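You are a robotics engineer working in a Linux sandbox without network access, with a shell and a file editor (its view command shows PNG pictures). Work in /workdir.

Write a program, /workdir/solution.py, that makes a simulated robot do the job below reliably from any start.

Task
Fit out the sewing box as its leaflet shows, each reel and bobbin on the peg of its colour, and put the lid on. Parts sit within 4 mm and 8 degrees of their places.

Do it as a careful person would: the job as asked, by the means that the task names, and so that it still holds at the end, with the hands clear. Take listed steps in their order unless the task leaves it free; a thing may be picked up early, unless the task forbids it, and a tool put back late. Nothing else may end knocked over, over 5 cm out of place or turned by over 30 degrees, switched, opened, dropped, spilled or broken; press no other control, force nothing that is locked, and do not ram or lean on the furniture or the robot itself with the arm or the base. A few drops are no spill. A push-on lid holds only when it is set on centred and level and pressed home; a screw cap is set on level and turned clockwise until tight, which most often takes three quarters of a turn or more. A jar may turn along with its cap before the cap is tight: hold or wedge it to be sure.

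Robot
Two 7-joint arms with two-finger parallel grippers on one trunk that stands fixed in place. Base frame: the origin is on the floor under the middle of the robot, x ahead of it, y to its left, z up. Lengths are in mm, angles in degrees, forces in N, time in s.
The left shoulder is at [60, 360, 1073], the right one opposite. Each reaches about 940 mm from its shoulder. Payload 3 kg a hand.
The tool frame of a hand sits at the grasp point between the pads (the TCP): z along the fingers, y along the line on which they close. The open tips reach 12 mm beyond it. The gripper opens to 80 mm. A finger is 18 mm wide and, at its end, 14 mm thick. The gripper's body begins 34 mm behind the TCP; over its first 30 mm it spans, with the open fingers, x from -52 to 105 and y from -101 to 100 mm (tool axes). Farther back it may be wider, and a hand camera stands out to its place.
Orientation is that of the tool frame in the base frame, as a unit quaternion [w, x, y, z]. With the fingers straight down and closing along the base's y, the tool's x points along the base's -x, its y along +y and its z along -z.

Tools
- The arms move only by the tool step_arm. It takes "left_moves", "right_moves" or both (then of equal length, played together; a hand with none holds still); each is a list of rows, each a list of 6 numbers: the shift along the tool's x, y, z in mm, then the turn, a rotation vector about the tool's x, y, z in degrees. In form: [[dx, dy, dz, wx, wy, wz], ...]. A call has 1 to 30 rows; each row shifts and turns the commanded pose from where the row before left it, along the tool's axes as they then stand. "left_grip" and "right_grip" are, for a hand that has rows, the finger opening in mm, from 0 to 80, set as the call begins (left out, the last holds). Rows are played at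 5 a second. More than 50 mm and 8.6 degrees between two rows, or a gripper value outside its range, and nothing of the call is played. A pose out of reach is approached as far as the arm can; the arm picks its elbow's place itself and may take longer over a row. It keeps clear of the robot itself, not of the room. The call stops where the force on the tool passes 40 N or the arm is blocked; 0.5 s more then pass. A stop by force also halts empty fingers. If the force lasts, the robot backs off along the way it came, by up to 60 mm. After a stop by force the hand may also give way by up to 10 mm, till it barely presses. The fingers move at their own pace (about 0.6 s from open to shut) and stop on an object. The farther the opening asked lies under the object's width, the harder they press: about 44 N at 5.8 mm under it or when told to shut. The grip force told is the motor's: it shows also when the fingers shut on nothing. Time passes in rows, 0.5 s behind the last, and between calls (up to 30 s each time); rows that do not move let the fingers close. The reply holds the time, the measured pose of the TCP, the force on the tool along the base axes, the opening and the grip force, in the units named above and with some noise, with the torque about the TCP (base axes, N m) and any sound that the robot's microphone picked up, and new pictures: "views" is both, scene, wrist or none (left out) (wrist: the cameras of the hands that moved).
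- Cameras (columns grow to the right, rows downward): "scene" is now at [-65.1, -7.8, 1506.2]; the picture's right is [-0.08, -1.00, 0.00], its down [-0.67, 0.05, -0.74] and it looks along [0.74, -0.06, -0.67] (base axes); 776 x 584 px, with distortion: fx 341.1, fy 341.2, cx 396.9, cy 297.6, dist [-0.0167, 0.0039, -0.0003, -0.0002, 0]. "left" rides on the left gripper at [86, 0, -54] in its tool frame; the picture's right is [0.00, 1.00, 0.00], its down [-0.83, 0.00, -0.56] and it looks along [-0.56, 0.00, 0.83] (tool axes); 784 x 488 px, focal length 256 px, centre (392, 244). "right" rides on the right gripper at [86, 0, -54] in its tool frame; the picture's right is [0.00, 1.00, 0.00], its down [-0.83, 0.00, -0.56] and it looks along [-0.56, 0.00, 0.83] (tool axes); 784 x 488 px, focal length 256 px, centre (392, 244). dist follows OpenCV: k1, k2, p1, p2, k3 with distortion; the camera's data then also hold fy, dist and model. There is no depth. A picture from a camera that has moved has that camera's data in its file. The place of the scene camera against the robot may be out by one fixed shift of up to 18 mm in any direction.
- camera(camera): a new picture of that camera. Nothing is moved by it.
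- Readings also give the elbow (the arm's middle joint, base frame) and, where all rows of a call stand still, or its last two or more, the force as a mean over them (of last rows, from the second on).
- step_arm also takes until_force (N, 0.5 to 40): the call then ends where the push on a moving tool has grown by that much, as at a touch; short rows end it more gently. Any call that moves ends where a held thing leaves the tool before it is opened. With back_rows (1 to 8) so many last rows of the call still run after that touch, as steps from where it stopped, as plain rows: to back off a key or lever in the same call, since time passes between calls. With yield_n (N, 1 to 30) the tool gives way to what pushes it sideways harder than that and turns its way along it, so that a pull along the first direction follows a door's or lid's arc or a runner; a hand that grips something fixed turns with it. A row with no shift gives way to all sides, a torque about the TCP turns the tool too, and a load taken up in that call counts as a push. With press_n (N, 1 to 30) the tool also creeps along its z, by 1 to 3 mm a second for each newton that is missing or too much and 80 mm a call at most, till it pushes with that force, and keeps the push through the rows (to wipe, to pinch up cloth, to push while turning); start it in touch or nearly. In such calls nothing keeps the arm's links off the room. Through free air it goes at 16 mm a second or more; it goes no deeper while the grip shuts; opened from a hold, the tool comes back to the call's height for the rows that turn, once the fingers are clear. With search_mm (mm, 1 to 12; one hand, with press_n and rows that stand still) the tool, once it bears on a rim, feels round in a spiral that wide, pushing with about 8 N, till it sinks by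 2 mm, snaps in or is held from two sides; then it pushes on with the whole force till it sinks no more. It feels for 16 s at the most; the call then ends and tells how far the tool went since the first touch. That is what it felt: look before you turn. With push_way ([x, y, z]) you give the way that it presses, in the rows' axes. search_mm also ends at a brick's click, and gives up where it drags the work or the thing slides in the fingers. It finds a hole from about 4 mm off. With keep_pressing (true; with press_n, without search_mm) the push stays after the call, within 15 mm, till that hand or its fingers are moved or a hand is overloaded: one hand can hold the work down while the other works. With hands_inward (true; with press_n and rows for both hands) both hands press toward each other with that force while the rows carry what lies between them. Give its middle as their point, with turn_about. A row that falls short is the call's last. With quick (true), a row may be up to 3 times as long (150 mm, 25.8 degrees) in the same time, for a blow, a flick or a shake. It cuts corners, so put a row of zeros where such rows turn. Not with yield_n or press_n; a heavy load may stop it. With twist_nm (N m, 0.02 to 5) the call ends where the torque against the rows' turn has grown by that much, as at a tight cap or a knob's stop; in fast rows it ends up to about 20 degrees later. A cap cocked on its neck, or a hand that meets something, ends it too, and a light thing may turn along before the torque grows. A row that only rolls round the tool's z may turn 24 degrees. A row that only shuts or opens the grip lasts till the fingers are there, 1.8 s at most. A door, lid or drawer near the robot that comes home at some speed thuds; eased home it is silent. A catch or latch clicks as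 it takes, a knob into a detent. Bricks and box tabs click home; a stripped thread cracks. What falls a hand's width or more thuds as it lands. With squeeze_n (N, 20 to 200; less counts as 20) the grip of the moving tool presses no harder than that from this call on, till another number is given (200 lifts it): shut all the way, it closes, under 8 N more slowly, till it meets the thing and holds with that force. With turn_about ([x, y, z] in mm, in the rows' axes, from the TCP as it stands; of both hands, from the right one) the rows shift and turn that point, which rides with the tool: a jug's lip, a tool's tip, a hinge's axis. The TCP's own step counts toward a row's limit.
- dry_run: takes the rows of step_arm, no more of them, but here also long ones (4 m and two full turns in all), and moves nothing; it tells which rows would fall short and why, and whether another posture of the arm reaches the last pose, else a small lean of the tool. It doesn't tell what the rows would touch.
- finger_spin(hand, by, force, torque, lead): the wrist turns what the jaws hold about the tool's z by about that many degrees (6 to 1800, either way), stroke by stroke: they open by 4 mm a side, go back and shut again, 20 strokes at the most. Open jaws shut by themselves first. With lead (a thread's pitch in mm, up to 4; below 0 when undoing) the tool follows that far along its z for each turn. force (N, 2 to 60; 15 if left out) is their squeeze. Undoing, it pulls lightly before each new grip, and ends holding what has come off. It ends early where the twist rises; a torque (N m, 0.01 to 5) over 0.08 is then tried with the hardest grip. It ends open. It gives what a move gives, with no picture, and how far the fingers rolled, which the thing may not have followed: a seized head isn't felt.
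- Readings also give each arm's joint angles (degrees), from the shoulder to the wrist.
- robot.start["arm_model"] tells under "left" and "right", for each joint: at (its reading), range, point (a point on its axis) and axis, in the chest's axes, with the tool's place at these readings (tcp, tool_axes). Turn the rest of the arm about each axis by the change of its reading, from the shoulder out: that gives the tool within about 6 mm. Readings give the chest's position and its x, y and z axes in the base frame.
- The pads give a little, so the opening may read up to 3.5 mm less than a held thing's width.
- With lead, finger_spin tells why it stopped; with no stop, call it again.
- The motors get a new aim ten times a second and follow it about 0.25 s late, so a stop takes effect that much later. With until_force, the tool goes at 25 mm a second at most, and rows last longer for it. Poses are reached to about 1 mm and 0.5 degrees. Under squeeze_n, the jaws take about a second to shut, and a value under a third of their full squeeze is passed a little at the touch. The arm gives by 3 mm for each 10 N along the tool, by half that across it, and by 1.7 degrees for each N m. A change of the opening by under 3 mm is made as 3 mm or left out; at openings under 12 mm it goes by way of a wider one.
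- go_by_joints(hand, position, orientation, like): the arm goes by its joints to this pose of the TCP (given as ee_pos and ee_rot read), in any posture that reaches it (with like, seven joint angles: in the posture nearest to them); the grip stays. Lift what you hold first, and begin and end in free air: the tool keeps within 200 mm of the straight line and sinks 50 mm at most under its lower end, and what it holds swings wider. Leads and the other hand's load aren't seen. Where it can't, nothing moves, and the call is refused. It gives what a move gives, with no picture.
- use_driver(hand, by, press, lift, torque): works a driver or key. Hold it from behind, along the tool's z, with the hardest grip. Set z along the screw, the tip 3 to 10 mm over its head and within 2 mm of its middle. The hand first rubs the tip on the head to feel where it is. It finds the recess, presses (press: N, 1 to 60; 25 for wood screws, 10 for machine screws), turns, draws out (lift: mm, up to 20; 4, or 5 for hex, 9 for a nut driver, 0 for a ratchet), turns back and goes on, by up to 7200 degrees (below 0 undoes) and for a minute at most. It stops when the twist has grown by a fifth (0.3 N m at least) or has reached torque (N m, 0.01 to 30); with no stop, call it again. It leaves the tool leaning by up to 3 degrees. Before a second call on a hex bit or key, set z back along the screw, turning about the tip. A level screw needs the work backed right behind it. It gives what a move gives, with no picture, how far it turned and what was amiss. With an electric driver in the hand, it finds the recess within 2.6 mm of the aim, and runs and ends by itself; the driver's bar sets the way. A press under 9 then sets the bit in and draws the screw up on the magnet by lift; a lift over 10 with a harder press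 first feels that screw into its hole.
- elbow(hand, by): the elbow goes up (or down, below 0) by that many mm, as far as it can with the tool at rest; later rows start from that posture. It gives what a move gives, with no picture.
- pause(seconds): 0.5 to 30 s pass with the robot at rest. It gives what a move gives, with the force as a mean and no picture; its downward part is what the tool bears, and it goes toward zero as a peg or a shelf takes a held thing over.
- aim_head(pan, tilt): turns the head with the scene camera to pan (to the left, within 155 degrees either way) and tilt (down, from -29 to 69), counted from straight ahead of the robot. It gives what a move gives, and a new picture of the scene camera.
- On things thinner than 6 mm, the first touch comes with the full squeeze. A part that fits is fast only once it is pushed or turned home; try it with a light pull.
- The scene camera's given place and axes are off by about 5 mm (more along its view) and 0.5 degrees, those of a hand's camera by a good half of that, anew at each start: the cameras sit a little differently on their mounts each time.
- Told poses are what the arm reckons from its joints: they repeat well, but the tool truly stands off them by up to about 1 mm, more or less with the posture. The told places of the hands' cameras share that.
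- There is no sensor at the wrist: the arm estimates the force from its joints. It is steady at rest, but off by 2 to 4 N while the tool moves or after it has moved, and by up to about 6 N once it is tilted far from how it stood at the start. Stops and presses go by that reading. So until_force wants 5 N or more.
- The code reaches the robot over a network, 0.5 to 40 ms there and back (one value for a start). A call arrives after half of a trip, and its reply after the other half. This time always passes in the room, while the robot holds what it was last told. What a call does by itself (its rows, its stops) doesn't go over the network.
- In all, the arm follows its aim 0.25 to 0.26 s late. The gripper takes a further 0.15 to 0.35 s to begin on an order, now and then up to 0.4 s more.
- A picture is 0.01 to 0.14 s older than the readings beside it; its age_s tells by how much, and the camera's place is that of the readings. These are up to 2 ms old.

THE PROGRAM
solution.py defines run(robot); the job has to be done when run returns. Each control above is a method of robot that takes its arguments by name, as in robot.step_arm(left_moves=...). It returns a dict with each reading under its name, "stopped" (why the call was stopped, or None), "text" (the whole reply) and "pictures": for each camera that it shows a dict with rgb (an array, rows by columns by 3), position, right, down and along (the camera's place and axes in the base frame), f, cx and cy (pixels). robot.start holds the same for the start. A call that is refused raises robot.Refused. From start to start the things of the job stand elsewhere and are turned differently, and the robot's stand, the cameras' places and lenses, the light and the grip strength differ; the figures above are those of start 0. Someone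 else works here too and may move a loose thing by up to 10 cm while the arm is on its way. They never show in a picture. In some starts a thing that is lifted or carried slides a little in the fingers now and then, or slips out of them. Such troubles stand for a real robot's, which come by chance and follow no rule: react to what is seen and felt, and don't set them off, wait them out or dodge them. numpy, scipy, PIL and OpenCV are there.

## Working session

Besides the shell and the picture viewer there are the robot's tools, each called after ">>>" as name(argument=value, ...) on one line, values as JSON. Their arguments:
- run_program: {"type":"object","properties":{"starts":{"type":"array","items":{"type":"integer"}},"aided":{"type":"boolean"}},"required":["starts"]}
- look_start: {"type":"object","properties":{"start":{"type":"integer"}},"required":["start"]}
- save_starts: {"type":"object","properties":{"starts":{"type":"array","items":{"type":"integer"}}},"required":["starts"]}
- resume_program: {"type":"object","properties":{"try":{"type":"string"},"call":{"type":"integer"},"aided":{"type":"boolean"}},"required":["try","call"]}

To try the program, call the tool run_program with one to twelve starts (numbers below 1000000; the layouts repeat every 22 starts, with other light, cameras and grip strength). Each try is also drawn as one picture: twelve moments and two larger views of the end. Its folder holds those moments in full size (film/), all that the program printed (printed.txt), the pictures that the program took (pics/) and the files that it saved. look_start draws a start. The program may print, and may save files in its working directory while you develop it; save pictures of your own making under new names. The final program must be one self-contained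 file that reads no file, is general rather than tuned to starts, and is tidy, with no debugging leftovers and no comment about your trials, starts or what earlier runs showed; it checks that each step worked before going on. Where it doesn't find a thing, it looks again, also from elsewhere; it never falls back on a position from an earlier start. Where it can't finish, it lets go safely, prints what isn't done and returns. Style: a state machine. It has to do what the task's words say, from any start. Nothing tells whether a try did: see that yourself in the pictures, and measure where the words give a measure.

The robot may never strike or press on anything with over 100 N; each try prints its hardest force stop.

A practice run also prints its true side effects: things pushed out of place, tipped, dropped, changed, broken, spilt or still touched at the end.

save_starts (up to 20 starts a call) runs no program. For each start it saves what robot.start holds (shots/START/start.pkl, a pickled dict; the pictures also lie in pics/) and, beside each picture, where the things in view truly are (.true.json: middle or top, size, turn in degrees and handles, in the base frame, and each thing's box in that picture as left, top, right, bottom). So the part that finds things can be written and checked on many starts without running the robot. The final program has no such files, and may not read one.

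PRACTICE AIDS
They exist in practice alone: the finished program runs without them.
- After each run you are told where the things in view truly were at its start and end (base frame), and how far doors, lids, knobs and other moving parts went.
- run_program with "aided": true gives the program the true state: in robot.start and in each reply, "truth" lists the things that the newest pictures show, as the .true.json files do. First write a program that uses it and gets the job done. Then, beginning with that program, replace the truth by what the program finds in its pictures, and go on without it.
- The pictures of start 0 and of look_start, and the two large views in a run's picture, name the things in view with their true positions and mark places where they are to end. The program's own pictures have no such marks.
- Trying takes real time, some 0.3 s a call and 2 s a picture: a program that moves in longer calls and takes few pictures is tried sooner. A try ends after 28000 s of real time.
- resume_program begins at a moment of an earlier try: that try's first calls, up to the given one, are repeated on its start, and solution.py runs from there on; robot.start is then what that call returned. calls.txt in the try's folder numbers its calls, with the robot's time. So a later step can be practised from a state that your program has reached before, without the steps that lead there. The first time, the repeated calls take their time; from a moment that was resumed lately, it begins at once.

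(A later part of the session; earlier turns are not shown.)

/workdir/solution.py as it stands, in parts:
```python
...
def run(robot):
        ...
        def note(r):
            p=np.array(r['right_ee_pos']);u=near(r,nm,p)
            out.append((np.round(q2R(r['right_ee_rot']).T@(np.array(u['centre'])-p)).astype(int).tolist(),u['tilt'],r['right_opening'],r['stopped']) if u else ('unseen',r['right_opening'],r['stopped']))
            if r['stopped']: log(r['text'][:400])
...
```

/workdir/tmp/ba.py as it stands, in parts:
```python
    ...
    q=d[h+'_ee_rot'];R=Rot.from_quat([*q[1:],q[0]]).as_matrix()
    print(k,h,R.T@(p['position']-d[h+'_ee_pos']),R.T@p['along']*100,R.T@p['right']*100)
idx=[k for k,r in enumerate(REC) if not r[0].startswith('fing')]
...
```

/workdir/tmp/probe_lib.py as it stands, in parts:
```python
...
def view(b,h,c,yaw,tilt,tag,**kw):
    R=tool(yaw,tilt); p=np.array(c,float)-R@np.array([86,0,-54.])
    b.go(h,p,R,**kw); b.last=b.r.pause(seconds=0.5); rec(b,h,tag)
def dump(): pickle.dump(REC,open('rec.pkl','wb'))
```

```bash
mkdir -p /workdir/src; cd /workdir; cat > src/p0_head.py <<'E'
"""Fits out the sewing box as its leaflet shows and puts the lid on.

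Every thing is modelled as a few coloured convex solids. The hand cameras find the things by
colour and fit the outlines of these solids to the pictures; the same solids tell which grips
keep the hand clear. A state machine takes the parts in the leaflet's order.
Lengths are in mm, angles in degrees, poses are 4 x 4 matrices in the base frame.
"""
import itertools

import cv2
import numpy as np
from scipy import ndimage
from scipy.spatial import ConvexHull
from scipy.spatial.transform import Rotation

E
cat > src/p1_geometry.py <<'E'

# ---------------------------------------------------------------- poses and solids

def pose(x=0.0, y=0.0, z=0.0, yaw=0.0):
    return screw([x, y, z, 0, 0, yaw])


def screw(motion, pivot=(0, 0, 0)):
    """The pose that turns by motion[3:] about the pivot and then shifts by motion[:3]."""
    T = np.eye(4)
    T[:3, :3] = Rotation.from_rotvec(np.array(motion[3:], float), degrees=True).as_matrix()
    T[:3, 3] = np.add(motion[:3], pivot) - T[:3, :3] @ pivot
    return T


def apply(T, points):
    return np.asarray(points, float) @ T[:3, :3].T + T[:3, 3]


def inverse(T):
    return np.linalg.inv(T)


def rotation_of(T):
    return Rotation.from_matrix(T[:3, :3]).as_rotvec(degrees=True)


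def yaw_of(T):
    return np.degrees(np.arctan2(T[1, 0] - T[0, 1], T[0, 0] + T[1, 1]))


def lean_of(T):
    return np.degrees(np.arccos(np.clip(T[2, 2], -1, 1)))


def wrap(angle):
    return (angle + 180) % 360 - 180


def norm(vectors):
    return np.linalg.norm(vectors, axis=-1)


class Solid:
    """A convex solid of one stuff."""

    def __init__(self, corners, stuff):
        hull = ConvexHull(corners)
        self.stuff, self.corners, self.triangles = stuff, hull.points, hull.simplices
        self.centre = self.corners.mean(0)
        self.radius = norm(self.corners - self.centre).max()
        self.planes, face = np.unique(hull.equations.round(5) + 0.0, axis=0, return_inverse=True)
        face = face.ravel()
        self.edges = np.array([(*np.delete(triangle, k), face[i], face[j])
                               for i, triangle in enumerate(hull.simplices)
                               for k, j in enumerate(hull.neighbors[i]) if face[i] < face[j]])

    def outline(self, eye):
        """Both ends of the edges that bound the solid as seen from the eye."""
        front = self.planes[:, :3] @ eye + self.planes[:, 3] > 0
        edges = self.edges[front[self.edges[:, 2]] != front[self.edges[:, 3]]]
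        return self.corners[edges[:, 0]], self.corners[edges[:, 1]]

    def hit(self, eye, rays):
        """How far the unit rays go till they enter the solid."""
        reach = np.full(len(rays), np.inf)
        aim = self.centre - eye
        near = np.flatnonzero(aim @ aim - (rays @ aim) ** 2 < self.radius ** 2)
        if len(near):
            slope = rays[near] @ self.planes[:, :3].T + 1e-12
            t = -(self.planes[:, :3] @ eye + self.planes[:, 3]) / slope
            enter, leave = np.where(slope < 0, t, -np.inf).max(1), np.where(slope > 0, t, np.inf).min(1)
            reach[near] = np.where((enter < leave) & (enter > 0), enter, np.inf)
        return reach

    def distance(self, points):
        return (points @ self.planes[:, :3].T + self.planes[:, 3]).max(-1)

    def skin(self, spacing=2.5):
        """Points spread over the surface."""
        points = []
        for a, b, c in self.corners[self.triangles]:
            n = int(max(norm(a - b), norm(b - c), norm(c - a)) / spacing) + 1
            i, j = np.nonzero(np.add.outer(np.arange(n + 1), np.arange(n + 1)) <= n)
            points.append(a + np.outer(i / n, b - a) + np.outer(j / n, c - a))
        return thinned(np.vstack(points), spacing)


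def thinned(points, spacing):
    return points[np.unique(np.round(points / spacing), axis=0, return_index=True)[1]]


def block(xs, ys, zs, stuff):
    return Solid(np.array(list(itertools.product(xs, ys, zs)), float), stuff)


def turned(profile, stuff, x=0.0, y=0.0):
    """A solid turned about an upright axis from its (radius, height) profile."""
    angles = np.radians(np.arange(0, 360, 15))
    return Solid(np.vstack([np.c_[x + 1.005 * r * np.cos(angles), y + 1.005 * r * np.sin(angles), np.full(24, z)]
                            for r, z in profile]), stuff)


def drum(radius, low, high, stuff, x=0.0, y=0.0):
    return turned([(radius, low), (radius, high)], stuff, x, y)


def frame(outer, inner, zs, stuff):
    """Four walls between two rectangles, each given by its half sizes."""
    return [wall for s in (1, -1) for wall in (
        block((s * inner[0], s * outer[0]), (-outer[1], outer[1]), zs, stuff),
        block((-outer[0], outer[0]), (s * inner[1], s * outer[1]), zs, stuff))]
E
cat > src/p2_models.py <<'E'


# ---------------------------------------------------------------- what the things look like

# Colours against the white of the table.
STUFF = {
    'table': (1, 1, 1), 'finger': (0.9, 0.92, 0.95), 'pad': (0.22, 0.22, 0.23), 'hole': (0.2, 0.15, 0.1),
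    'walnut': (0.55, 0.33, 0.16), 'beech': (1.05, 0.85, 0.55), 'felt': (0.28, 0.40, 0.38),
    'red': (0.8, 0.15, 0.15), 'yellow': (1.05, 0.85, 0.2), 'green': (0.25, 0.6, 0.3), 'blue': (0.2, 0.33, 0.75),
    'brass': (0.75, 0.58, 0.15), 'purple': (0.55, 0.3, 0.8), 'orange': (1.05, 0.5, 0.2),
    'teal': (0.15, 0.6, 0.62), 'pink': (1.05, 0.55, 0.75), 'label': (1.1, 1.1, 1.1), 'steel': (0.6, 0.6, 0.6),
    'rail': (0.35, 0.3, 0.3),
}
PEGS = {'red': 64.0, 'yellow': 32.0, 'green': -32.0, 'blue': -64.0}
FLOOR, WALL_TOP, LIP_TOP, BOARD = 8.0, 30.0, 35.0, 12.0
CROSS_X, GROOVE_Y, RACK_X, POST_Y = 14.7, 38.0, 44.5, 96.0


def box_solids():
    ribs = [block((CROSS_X + k * 2.8, CROSS_X + k * 6.8), (s * 110, s * 114), (FLOOR, 28), 'beech')
            for s in (1, -1) for k in (1, -1)]
    ribs += [block((-64, -60), (s * GROOVE_Y + k * 2.8, s * GROOVE_Y + k * 6.8), (FLOOR, 28), 'beech')
             for s in (1, -1) for k in (1, -1)]
    return (frame((72, 122), (64, 114), (0, WALL_TOP), 'walnut')
            + frame((67.5, 117.5), (64, 114), (WALL_TOP, LIP_TOP), 'beech')
            + [block((-64, 64), (-114, 114), (0, FLOOR), 'felt')] + ribs)


def lid_solids():
    return frame((72, 122), (68, 118), (0, 55), 'walnut') + [
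        drum(6, 55, 66, 'walnut'), turned([(7, 64), (10, 67), (10, 75), (8, 78)], 'walnut')]


def divider_solids(half, notches, notched, whole):
    ends = [-half, *[n + s * 2.8 for n in notches for s in (-1, 1)], half]
    return [block((-2.5, 2.5), (-half, half), whole, 'beech')] + [
        block((-2.5, 2.5), ends[i:i + 2], notched, 'beech') for i in range(0, len(ends), 2)]


def holder_solids():
    return [block((x + s * 3, x + s * 9), (-35.5, 35.5), (0, 10), 'rail') for x in (0, -34, -68) for s in (1, -1)]


def rack_solids():
    solids = [block((-19, 19), (-112, 112), (0, BOARD), 'beech'),
              drum(9.5, BOARD, 27, 'beech', y=POST_Y), drum(6.2, 27, 42, 'beech', y=POST_Y),
              drum(4.7, BOARD, 44, 'walnut'), turned([(5, 42), (7.7, 45), (7.7, 58), (5.5, 61)], 'walnut')]
    for colour, y in PEGS.items():
        solids += [drum(15, BOARD, BOARD + 0.3, colour, y=y), turned([(3, BOARD), (3, 63), (2, 66)], 'beech', y=y)]
    return solids


def reel_solids(colour):
    return [drum(12.25, 0, 3, 'beech'), drum(12, 3, 33, colour), drum(12.25, 33, 36, 'beech'),
            drum(10.5, 36, 36.1, colour), drum(4, 36, 36.2, 'hole')]


def bobbin_solids(colour):
    return [drum(10, 0, 12, colour), drum(3.5, 12, 12.1, 'hole')]


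def hand_solids(opening):
    """The fingers, the body, the camera and the wrist in the tool frame."""
    solids = []
    for s in (1, -1):
        def across(*ys):
            return [s * (opening / 2 + y) for y in ys]
        solids += [block((-9, 9), across(0, 9), (-6, 11.5), 'pad'),
                   block((-9, 9), across(9, 14.5), (-6, 11.5), 'finger'),
                   Solid(np.array([(x, y, z) for x in (-9, 9) for ys, z in (((9, 15), -6), ((19, 25.5), -22))
                                   for y in across(*ys)]), 'finger'),
                   block((-10, 10), across(13, 25.5), (-36, -22), 'finger')]
    body = [(s * x, y, z) for s in (1, -1) for y in (-102, 102) for x, z in ((21, -34), (31, -60), (31, -105))]
    camera = [(x, y, z) for y in (-14, 14) for x, z in ((72, -60), (90, -49), (111, -71), (93, -85), (30, -105))]
    return solids + [Solid(np.array(body, float), 'body'), Solid(np.array(camera, float), 'body'),
                     block((-52, -28), (-16, 16), (-84, -44), 'body'), drum(46, -220, -105, 'body')]


def catalogue():
    shapes = {
        'box': box_solids(), 'lid': lid_solids(), 'rack': rack_solids(), 'holder': holder_solids(),
        'long divider': divider_solids(112.5, (-GROOVE_Y, GROOVE_Y), (11, 22), (0, 11)),
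        'first short divider': divider_solids(44, (-33.5,), (0, 11.5), (11.5, 22)),
        'second short divider': divider_solids(44, (-33.5,), (0, 11.5), (11.5, 22)),
        'needle case': [turned([(8, 0), (8, 49), (6.9, 52.5), (4, 55), (1, 56)], 'purple')],
        'thimble': [turned([(9.5, 0), (8.3, 15), (6.5, 19.5), (3, 22)], 'brass')],
        'pincushion': [drum(27, 0, 11, 'beech'),
                       turned([(26, 11), (27, 18), (24.5, 27), (17, 33), (6, 36)], 'orange')],
        'tape measure': [turned([(24, 0), (26, 2), (26, 18), (24, 20)], 'teal'), drum(16, 20, 20.1, 'label')],
        'button tin': [drum(27, 0, 24, 'pink')],
    }
    for colour in PEGS:
        shapes[colour + ' reel'], shapes[colour + ' bobbin'] = reel_solids(colour), bobbin_solids(colour)
    return shapes


class Thing:
    def __init__(self, name, solids, at=None):
        self.name, self.solids, self.pose = name, solids, at
        self._skin = None

    @property
    def place(self):
        return self.pose[:3, 3]

    def skin(self):
        if self._skin is None:
            self._skin = thinned(np.vstack([solid.skin() for solid in self.solids]), 2.5)
        return self._skin
E
cat > src/p3_vision.py <<'E'


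# ---------------------------------------------------------------- seeing

class View:
    """A picture with the pose of its camera, in colours against the white of the table."""

    def __init__(self, picture, camera, hand, table):
        self.camera, self.hand, self.table = camera, hand, table
        self.focal, self.middle = picture['f'], np.array([picture['cx'], picture['cy']]) - 0.5
        rgb = picture['rgb'].astype(np.float32)
        self.size = np.array(rgb.shape[1::-1])
        rays = self.rays(np.mgrid[:self.size[1]:6, :self.size[0]:6][::-1].reshape(2, -1).T)
        ground = rgb[::6, ::6].reshape(-1, 3)[rays[:, 2] < -0.3]
        white = np.ones(3)
        for tolerance in (0.4, 0.15, 0.08):
            level = ground / white
            plain = ground[np.ptp(level, axis=1) < tolerance * level.mean(1)]
            if len(plain) > 30:
                white = np.median(plain[plain.sum(1) >= np.median(plain.sum(1))], axis=0)
        self.image = rgb / np.maximum(white, 60).astype(np.float32)

    def project(self, points):
        seen = apply(inverse(self.camera), points)
        depth = np.maximum(seen[..., 2:], 1e-3)
        return seen[..., :2] / depth * self.focal + self.middle

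    def rays(self, pixels):
        rays = np.c_[(pixels - self.middle) / self.focal, np.ones(len(pixels))] @ self.camera[:3, :3].T
        return rays / norm(rays)[:, None]

    def shows(self, pixels, border=3):
        return ((pixels > border) & (pixels < self.size - 1 - border)).all(-1)

    def colours(self, pixels, image=None):
        """The picture's values at a two-dimensional array of pixels."""
        grid = np.clip(pixels, -1e4, 1e4).astype(np.float32)
        return cv2.remap(self.image if image is None else image, grid[..., 0], grid[..., 1], cv2.INTER_LINEAR,
                         borderMode=cv2.BORDER_REPLICATE)

    def cast(self, pixels, things):
        """The solids of the things, and at each pixel the index of the foremost one (-1: the table) and its range."""
        rays, solids = self.rays(pixels), []
        reach = np.where(rays[:, 2] < -0.01, (self.table - self.camera[2, 3]) / np.minimum(rays[:, 2], -0.01), 1e5)
        foremost = np.full(len(rays), -1)
        for thing in things:
            eye, local = apply(inverse(thing.pose), self.camera[:3, 3]), rays @ thing.pose[:3, :3]
            for solid in thing.solids:
                if solid.stuff != 'body':
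                    t = solid.hit(eye, local)
                    foremost[t < reach] = len(solids)
                    reach = np.minimum(t, reach)
                    solids.append(solid)
        return solids, foremost, reach


class Outline:
    """Points on the visible outline of a thing's solids in one view, with the colour step expected across each."""

    def __init__(self, view, thing, others, spacing=3.0):
        self.view = view
        eye = apply(inverse(thing.pose), view.camera[:3, 3])
        points, ways, owners = [], [], []
        for index, solid in enumerate(s for s in thing.solids if s.stuff != 'body'):
            a, b = solid.outline(eye)
            run = np.r_[0, np.cumsum(norm(b - a) * view.focal / np.maximum(norm((a + b) / 2 - eye), 50))]
            at = np.arange(spacing / 2, run[-1], spacing)
            edge = np.searchsorted(run, at) - 1
            points.append(a[edge] + (b - a)[edge] * ((at - run[edge]) / np.diff(run)[edge])[:, None])
            ways.append(np.c_[(b - a)[edge] / norm(b - a)[edge, None], solid.centre - points[-1]])
            owners.append(np.full(len(at), index))
        points, ways, owners = apply(thing.pose, np.vstack(points)), np.vstack(ways), np.concatenate(owners)
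        pixels = view.project(points)
        keep = view.shows(pixels)
        points, ways, owners, pixels = points[keep], ways[keep], owners[keep], pixels[keep]
        along = view.project(points + 0.1 * ways[:, :3] @ thing.pose[:3, :3].T) - pixels
        inward = view.project(points + 0.01 * ways[:, 3:] @ thing.pose[:3, :3].T) - pixels
        normals = along[:, ::-1] * (1, -1) / (norm(along)[:, None] + 1e-12)
        normals *= np.where((normals * inward).sum(1) > 0, -1, 1)[:, None]

        scene = [thing] + [other for other in (*others, view.hand) if other.name != thing.name]
        solids, foremost, reach = view.cast(np.vstack([pixels - 0.8 * normals, pixels + 0.8 * normals]), scene)
        stuff = np.array([solid.stuff for solid in solids] + ['table'])[foremost].reshape(2, -1)
        foremost, reach = foremost.reshape(2, -1), reach.reshape(2, -1)
        hidden = (foremost[1] > owners.max(initial=0)) & (reach[1] < norm(points - view.camera[:3, 3]) - 5)
        keep = (foremost[0] == owners) & (stuff[0] != stuff[1]) & ~hidden
        self.points, self.pixels, self.normals = points[keep], pixels[keep], normals[keep]
        self.stuff = stuff[:, keep]
        self.gauges = np.array([gauge(*pair) for pair in self.stuff.T]).reshape(-1, 3)

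    def __len__(self):
        return len(self.points)

    def steps(self, offsets):
        """The colour step found at these offsets along each normal, as a share of the expected one."""
        lines = self.pixels[:, None] + offsets[:, None] * self.normals[:, None]
        jump = self.view.colours(lines - self.normals[:, None]) - self.view.colours(lines + self.normals[:, None])
        steps = np.einsum('nsc,nc->ns', jump, self.gauges)
        unsigned = (self.stuff[0] == 'finger') & (self.stuff[1] != 'pad')
        steps[unsigned] = norm(jump[unsigned]) / 0.4
        return steps

    def rates(self, motions):
        """How far each point moves along its normal, in pixels, for each of these small motions."""
        return np.array([((self.view.project(apply(T, self.points)) - self.pixels) * self.normals).sum(1)
                         for T in motions]).T


@functools.cache
def gauge(inner, outer):
    """The weights of red, green and blue that best tell two stuffs apart, whatever their shading."""
    a, b = np.array(STUFF[inner]), np.array(STUFF[outer])
    weights = np.linalg.solve(0.004 * np.eye(3) + 0.04 * (np.outer(a, a) + np.outer(b, b)), a - b)
    return weights / (weights @ (a - b))


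STEP = 0.5


def best_motion(outlines, motions, span):
    """The amounts of the given small motions (each of its own scale) that bring the outlines onto edges.

    Searches about span scales wide, narrowing a cloud of guesses on ever sharper edges, then fits to a
    fraction of a pixel. Gives the amounts and the share of the outline that lies on an edge.
    """
    rates = np.vstack([outline.rates(motions(outline.view)) for outline in outlines]) / SMALL
    reach = int(min(60, 3 + 1.5 * span * np.percentile(norm(rates), 80)) / STEP)
    offsets = np.arange(-reach, reach + 1) * STEP
    steps = np.vstack([outline.steps(offsets) for outline in outlines])
    rows = np.arange(len(steps))
    strength = np.tanh(2 * np.maximum(steps, 0)) ** 2
    amounts, spread = np.zeros(rates.shape[1]), np.eye(rates.shape[1]) * span ** 2
    dice = np.random.default_rng(0)
    for _ in range(8):
        blur = 0.25 * np.median(np.sqrt(np.einsum('ni,ij,nj->n', rates, spread, rates)))
        if blur < 0.15:
            break
        soft = ndimage.gaussian_filter1d(strength, blur / STEP, axis=1, mode='constant')
        guesses = np.vstack([amounts, dice.multivariate_normal(amounts, spread, 400)])
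        some = rows[::len(rows) // 700 + 1]
        index = np.clip(np.rint(guesses @ rates[some].T / STEP).astype(int) + reach, 0, 2 * reach)
        best = guesses[np.argsort(-soft[some, index].sum(1))[:30]]
        amounts, spread = best[:8].mean(0), 0.15 * spread + 0.85 * np.cov(best.T).reshape(spread.shape)
    for window in (2.0, 1.5, 1.0, 1.0):
        expected = rates @ amounts
        peak = np.clip((np.maximum(steps, 0) * np.exp(-0.5 * ((offsets - expected[:, None]) / (1.5 * window)) ** 2))
                       .argmax(1), 2, 2 * reach - 2)
        for _ in range(2):
            peak = np.clip(peak + np.array([steps[rows, peak + k] for k in (-1, 0, 1)]).argmax(0) - 1, 2, 2 * reach - 2)
        low, mid, high = (steps[rows, peak + k] for k in (-2, 0, 2))
        found = offsets[peak] + np.clip(STEP * (high - low) / np.maximum(2 * mid - low - high, 1e-3), -0.5, 0.5)
        weight = strength[rows, peak] / (1 + ((found - expected) / (0.6 * window)) ** 2) ** 2
        normal = rates.T @ (rates * weight[:, None]) / 4
        amounts = np.linalg.solve(normal + np.eye(len(amounts)), rates.T @ (weight * found) / 4)
    miss = found - rates @ amounts
    return amounts, np.mean((np.abs(miss) < 1.3) & (mid > 0.2)), (miss, mid, normal)


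SMALL = 0.01


def fit(thing, views, others, freedoms, span=1.0, pivot=None):
    """Moves the thing within its freedoms (rows of shift and turn) till its outline matches the views.

    Gives the share of the outline that is seen, 0 if too little of it is in view.
    """
    freedoms, support = np.array(freedoms, float), 0.0
    for width in (span, 0.25 * span, 0.0):
        outlines = [o for o in (Outline(view, thing, others) for view in views) if len(o)]
        if sum(map(len, outlines)) < 12:
            return 0.0
        about = thing.place.copy() if pivot is None else pivot
        motions = [screw(SMALL * freedom, about) for freedom in freedoms]
        amounts, support, _ = best_motion(outlines, lambda view: motions, width)
        thing.pose = screw(amounts @ freedoms, about) @ thing.pose
    return support


def sliding(shift, turn=0.0, rise=0.0):
    """The freedoms of a thing that stands on something level."""
    rows = np.diag([shift, shift, rise, 0, 0, turn])
    return rows[rows.any(1)]
E
sed -i 's/^import itertools/import functools\nimport itertools/' src/p0_head.py
cat > tmp/build.sh <<'E'
#!/bin/bash
cd /workdir; cat src/p[0-9]_*.py > tmp/sol.py
E
chmod +x tmp/build.sh; tmp/build.sh
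cat > tmp/dev.py <<'E'
import sys,pickle,glob,time
sys.path.insert(0,'/workdir/tmp')
from sol import *
import sol
np.set_printoptions(precision=2,suppress=True,linewidth=200)
HS={}
def hs(w):
    w=round(w*2)/2
    if w not in HS: HS[w]=hand_solids(w)
    return HS[w]
_a=np.radians(34.0)
def told(pic):
    M=np.array([pic['right'],pic['down'],pic['along']]).T;u,s,vt=np.linalg.svd(M)
    T=np.eye(4);T[:3,:3]=u@vt;T[:3,3]=pic['position'];return T
def toolT(rd,h):
    q=rd[h+'_ee_rot'];T=np.eye(4);T[:3,:3]=Rotation.from_quat([*q[1:],q[0]]).as_matrix();T[:3,3]=rd[h+'_ee_pos'];return T
def load(path):
    REC=pickle.load(open(path,'rb'));R,C,m,v,Y=pickle.load(open(path+'.ba','rb'));V=[]
    for k,(tag,h,rd,_,pic) in enumerate(REC):
        T=np.eye(4);T[:3,:3]=R[k];T[:3,3]=C[k]
        w=View(pic,T,Thing('hand',hs(rd[h+'_opening']),toolT(rd,h)),740.)
        w.side=h;w.tag=tag;w.rd=rd;w.k=k;w.told=told(pic);V.append(w)
    return V
def rec(s): return glob.glob(f'/workdir/runs/00[89]_start{s}/rec.pkl')[0]
def draw(view,things,others=(),centre=None,half=None,size=520,spacing=3,gam=.8):
    P=[Outline(view,t,list(others)+list(things),spacing) for t in things]
    px=np.vstack([o.pixels for o in P])
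    if centre is None:
        lo,hi=px.min(0),px.max(0);c=(lo+hi)/2;half=half or (hi-lo).max()/2+8
    else: c=view.project(np.array(centre,float))
    S=size/(2*half);g=np.mgrid[:size,:size][::-1].transpose(1,2,0)
    uv=(c-(g-size/2)/S).astype('f4')
    im=cv2.remap(view.image,uv[...,0],uv[...,1],cv2.INTER_CUBIC)
    im=np.ascontiguousarray((255*np.clip(im/1.25,0,1)**gam).astype('u1')[...,::-1])
    for p in px:
        q=(c-p)*S+size/2;cv2.circle(im,(int(q[0]*4),int(q[1]*4)),5,(255,255,0),-1,cv2.LINE_AA,2)
    cv2.putText(im,str(getattr(view,'k','')),(4,16),0,.55,(0,0,255),2)
    return im
def sheet(ims,cols,out='/workdir/tmp/a.png'):
    ims=list(ims)
    while len(ims)%cols: ims.append(ims[0]*0)
    cv2.imwrite(out,np.vstack([np.hstack(ims[i:i+cols]) for i in range(0,len(ims),cols)]))
def best_views(V,p,n,side=None):
    o=[]
    for v in V:
        if side and v.side!=side: continue
        px=v.project(np.array(p,float))
        if v.shows(px,30) and (px[1]<300 or abs(px[0]-392)<70): o.append((norm(v.camera[:3,3]-p),v.k))
    return [V[k] for d,k in sorted(o)[:n]]
E
cat > tmp/t.py <<'E'
from dev import *
V=load('runs/005_start0/rec.pkl');C=catalogue()
TH={n:Thing(n,C[n]) for n in C}
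init={'box':(804,-5,0),'rack':(640,-35,1),'long divider':(701,202,3),'first short divider':(667,200,3),'second short divider':(633,198,3),
'red reel':(835,-346,0),'yellow reel':(698,-184,0),'green reel':(717,-341,0),'blue reel':(688,-281,0),'thimble':(811,-285,0),'needle case':(776,-356,0),'pincushion':(899,-287,0),'tape measure':(762,-200,0),'button tin':(865,-212,0),'lid':(825,272,8),
'green bobbin':(597,-232,0),'red bobbin':(621,-186,0),'blue bobbin':(632,-328,0),'yellow bobbin':(638,-380,0),'holder':(701,202,3)}
for n,(x,y,a) in init.items(): TH[n].pose=pose(x,y,744 if 'divider' in n else 740,a)
for n,t in TH.items():
    t0=time.time();vs=best_views(V,t.place+[0,0,15],8)
    big=n in('box','rack','lid','holder') or 'divider' in n
    s=fit(t,vs,TH.values(),sliding(10 if n in('lid','button tin') else 3,(5 if n=='lid' else 1) if big else 0))
    print(n,t.place,round(yaw_of(t.pose),2),round(s,2),[v.k for v in vs],[int(norm(v.camera[:3,3]-t.place)) for v in vs][:3],round(time.time()-t0,2))
pickle.dump({n:t.pose for n,t in TH.items()},open('tmp/p005.pkl','wb'))
E
cd /workdir; python tmp/t.py
```

```text
box [805.02  -8.88 740.  ] 0.28 0.62 [42, 17, 16, 15, 41, 18, 43, 8] [147, 155, 162] 0.35
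lid [837.58 275.6  740.  ] 3.98 0.47 [35, 38, 39, 37, 40, 36, 30, 16] [229, 232, 252] 0.24
rack [639.98 -36.15 740.  ] 0.88 0.51 [8, 9, 7, 11, 12, 10, 14, 13] [158, 171, 170] 0.32
holder [702.88 201.65 740.  ] 3.39 0.3 [31, 36, 35, 32, 33, 30, 39, 9] [141, 190, 191] 0.16
long divider [701.15 201.07 744.  ] 3.42 0.61 [31, 36, 35, 32, 33, 30, 39, 9] [137, 186, 188] 0.12
first short divider [667.02 199.54 744.  ] 3.33 0.62 [31, 32, 36, 33, 35, 30, 9, 39] [131, 168, 181] 0.09
second short divider [632.83 197.13 744.  ] 3.48 0.53 [34, 32, 33, 36, 30, 18, 50, 51] [140, 144, 143] 0.08
needle case [ 776.49 -357.92  740.  ] 0.0 0.66 [3, 1, 0, 2, 7, 11, 41, 25] [177, 245, 270] 0.05
thimble [ 811.15 -286.75  740.  ] 0.0 0.72 [4, 3, 2, 0, 42, 41, 43, 11] [166, 198, 263] 0.05
pincushion [ 902.31 -288.53  740.  ] 0.0 0.48 [4, 3, 24, 2, 6, 0, 42, 41] [213, 261, 319] 0.07
tape measure [ 762.74 -201.1   740.  ] 0.0 0.68 [5, 13, 6, 2, 3, 7, 1, 8] [192, 200, 201] 0.07
button tin [ 874.93 -208.    740.  ] 0.0 0.38 [4, 14, 3, 24, 5, 6, 0, 1] [212, 241, 266] 0.07
red reel [ 834.95 -347.93  740.  ] 0.0 0.78 [4, 3, 0, 2, 42, 41, 11, 43] [184, 209, 301] 0.08
red bobbin [ 617.08 -180.67  740.  ] 0.0 0.07 [6, 5, 2, 13, 1, 11, 12, 10] [111, 129, 158] 0.06
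yellow reel [ 697.44 -185.31  740.  ] 0.0 0.52 [5, 6, 13, 2, 7, 1, 8, 0] [150, 151, 168] 0.09
yellow bobbin [ 637.84 -380.83  740.  ] 0.0 0.96 [1, 0, 2, 25, 26, 27, 28, 29] [182, 240, 241] 0.05
green reel [ 717.33 -342.45  740.  ] 0.0 0.73 [3, 1, 5, 0, 11, 10, 25, 26] [158, 202, 215] 0.08
green bobbin [ 593.05 -227.49  740.  ] 0.0 0.1 [6, 2, 1, 10, 12, 25, 26, 27] [100, 162, 173] 0.06
blue reel [ 688.07 -282.44  740.  ] 0.0 0.54 [5, 1, 2, 0, 7, 12, 11, 10] [167, 182, 191] 0.08
blue bobbin [ 632.52 -329.21  740.  ] 0.0 0.81 [6, 1, 5, 2, 0, 25, 26, 27] [154, 164, 182] 0.06
```

```bash
cd /workdir; cat > tmp/t2.py <<'E'
from dev import *
V=load('runs/005_start0/rec.pkl');C=catalogue();P=pickle.load(open('tmp/p005.pkl','rb'))
TH={n:Thing(n,C[n],P[n]) for n in C}
ims=[]
for a in sys.argv[3:]:
    f=a.split(':');t=TH[[n for n in TH if n.startswith(f[0])][0]];v=V[int(f[1])]
    kw={}
    if len(f)>2: c=[float(x) for x in f[2].split(',')];kw=dict(centre=apply(t.pose,c[:3]),half=c[3])
    ims.append(draw(v,[t],TH.values(),size=int(sys.argv[2]),**kw))
sheet(ims,int(sys.argv[1]))
E
python tmp/t2.py 4 440 "yellow r:5" "blue r:5" "green r:3" "blue b:6" needle:3 thimble:4 pinc:4 tape:5 button:4 button:14 pinc:24 "red b:6"
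```

```text
(no output)
```

View /workdir/tmp/a.png

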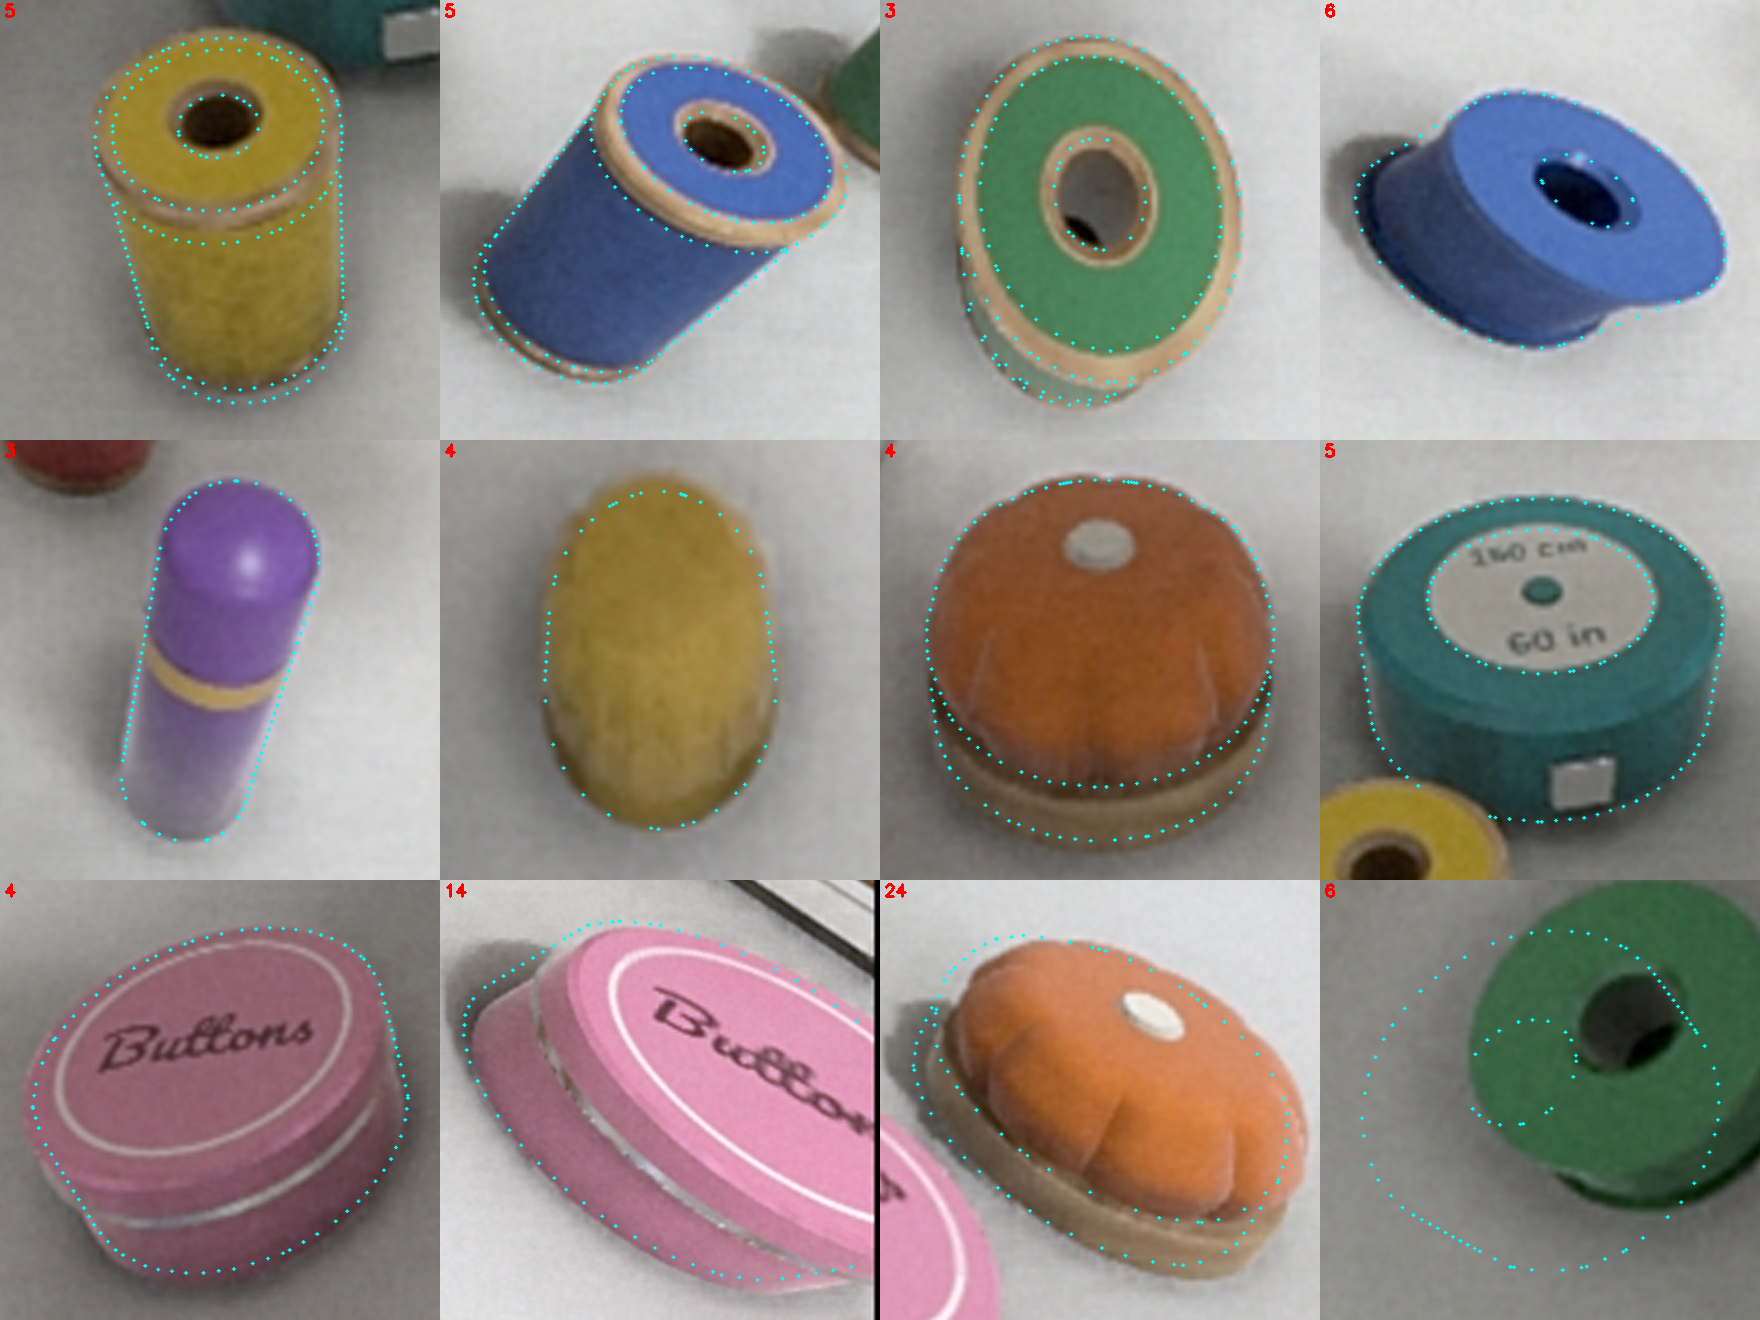

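```bash
cd /workdir; python tmp/t2.py 3 590 "box:42:15,114,25,70" "box:17:15,-114,25,70" "box:16:-64,38,25,80" "rack:8:0,70,25,90" "rack:9:0,0,30,90" "rack:7:0,-85,20,80" "long:31:0,38,10,110" "first:32:0,-20,10,110" "lid:35:0,0,60,60"
```

```text
(no output)
```

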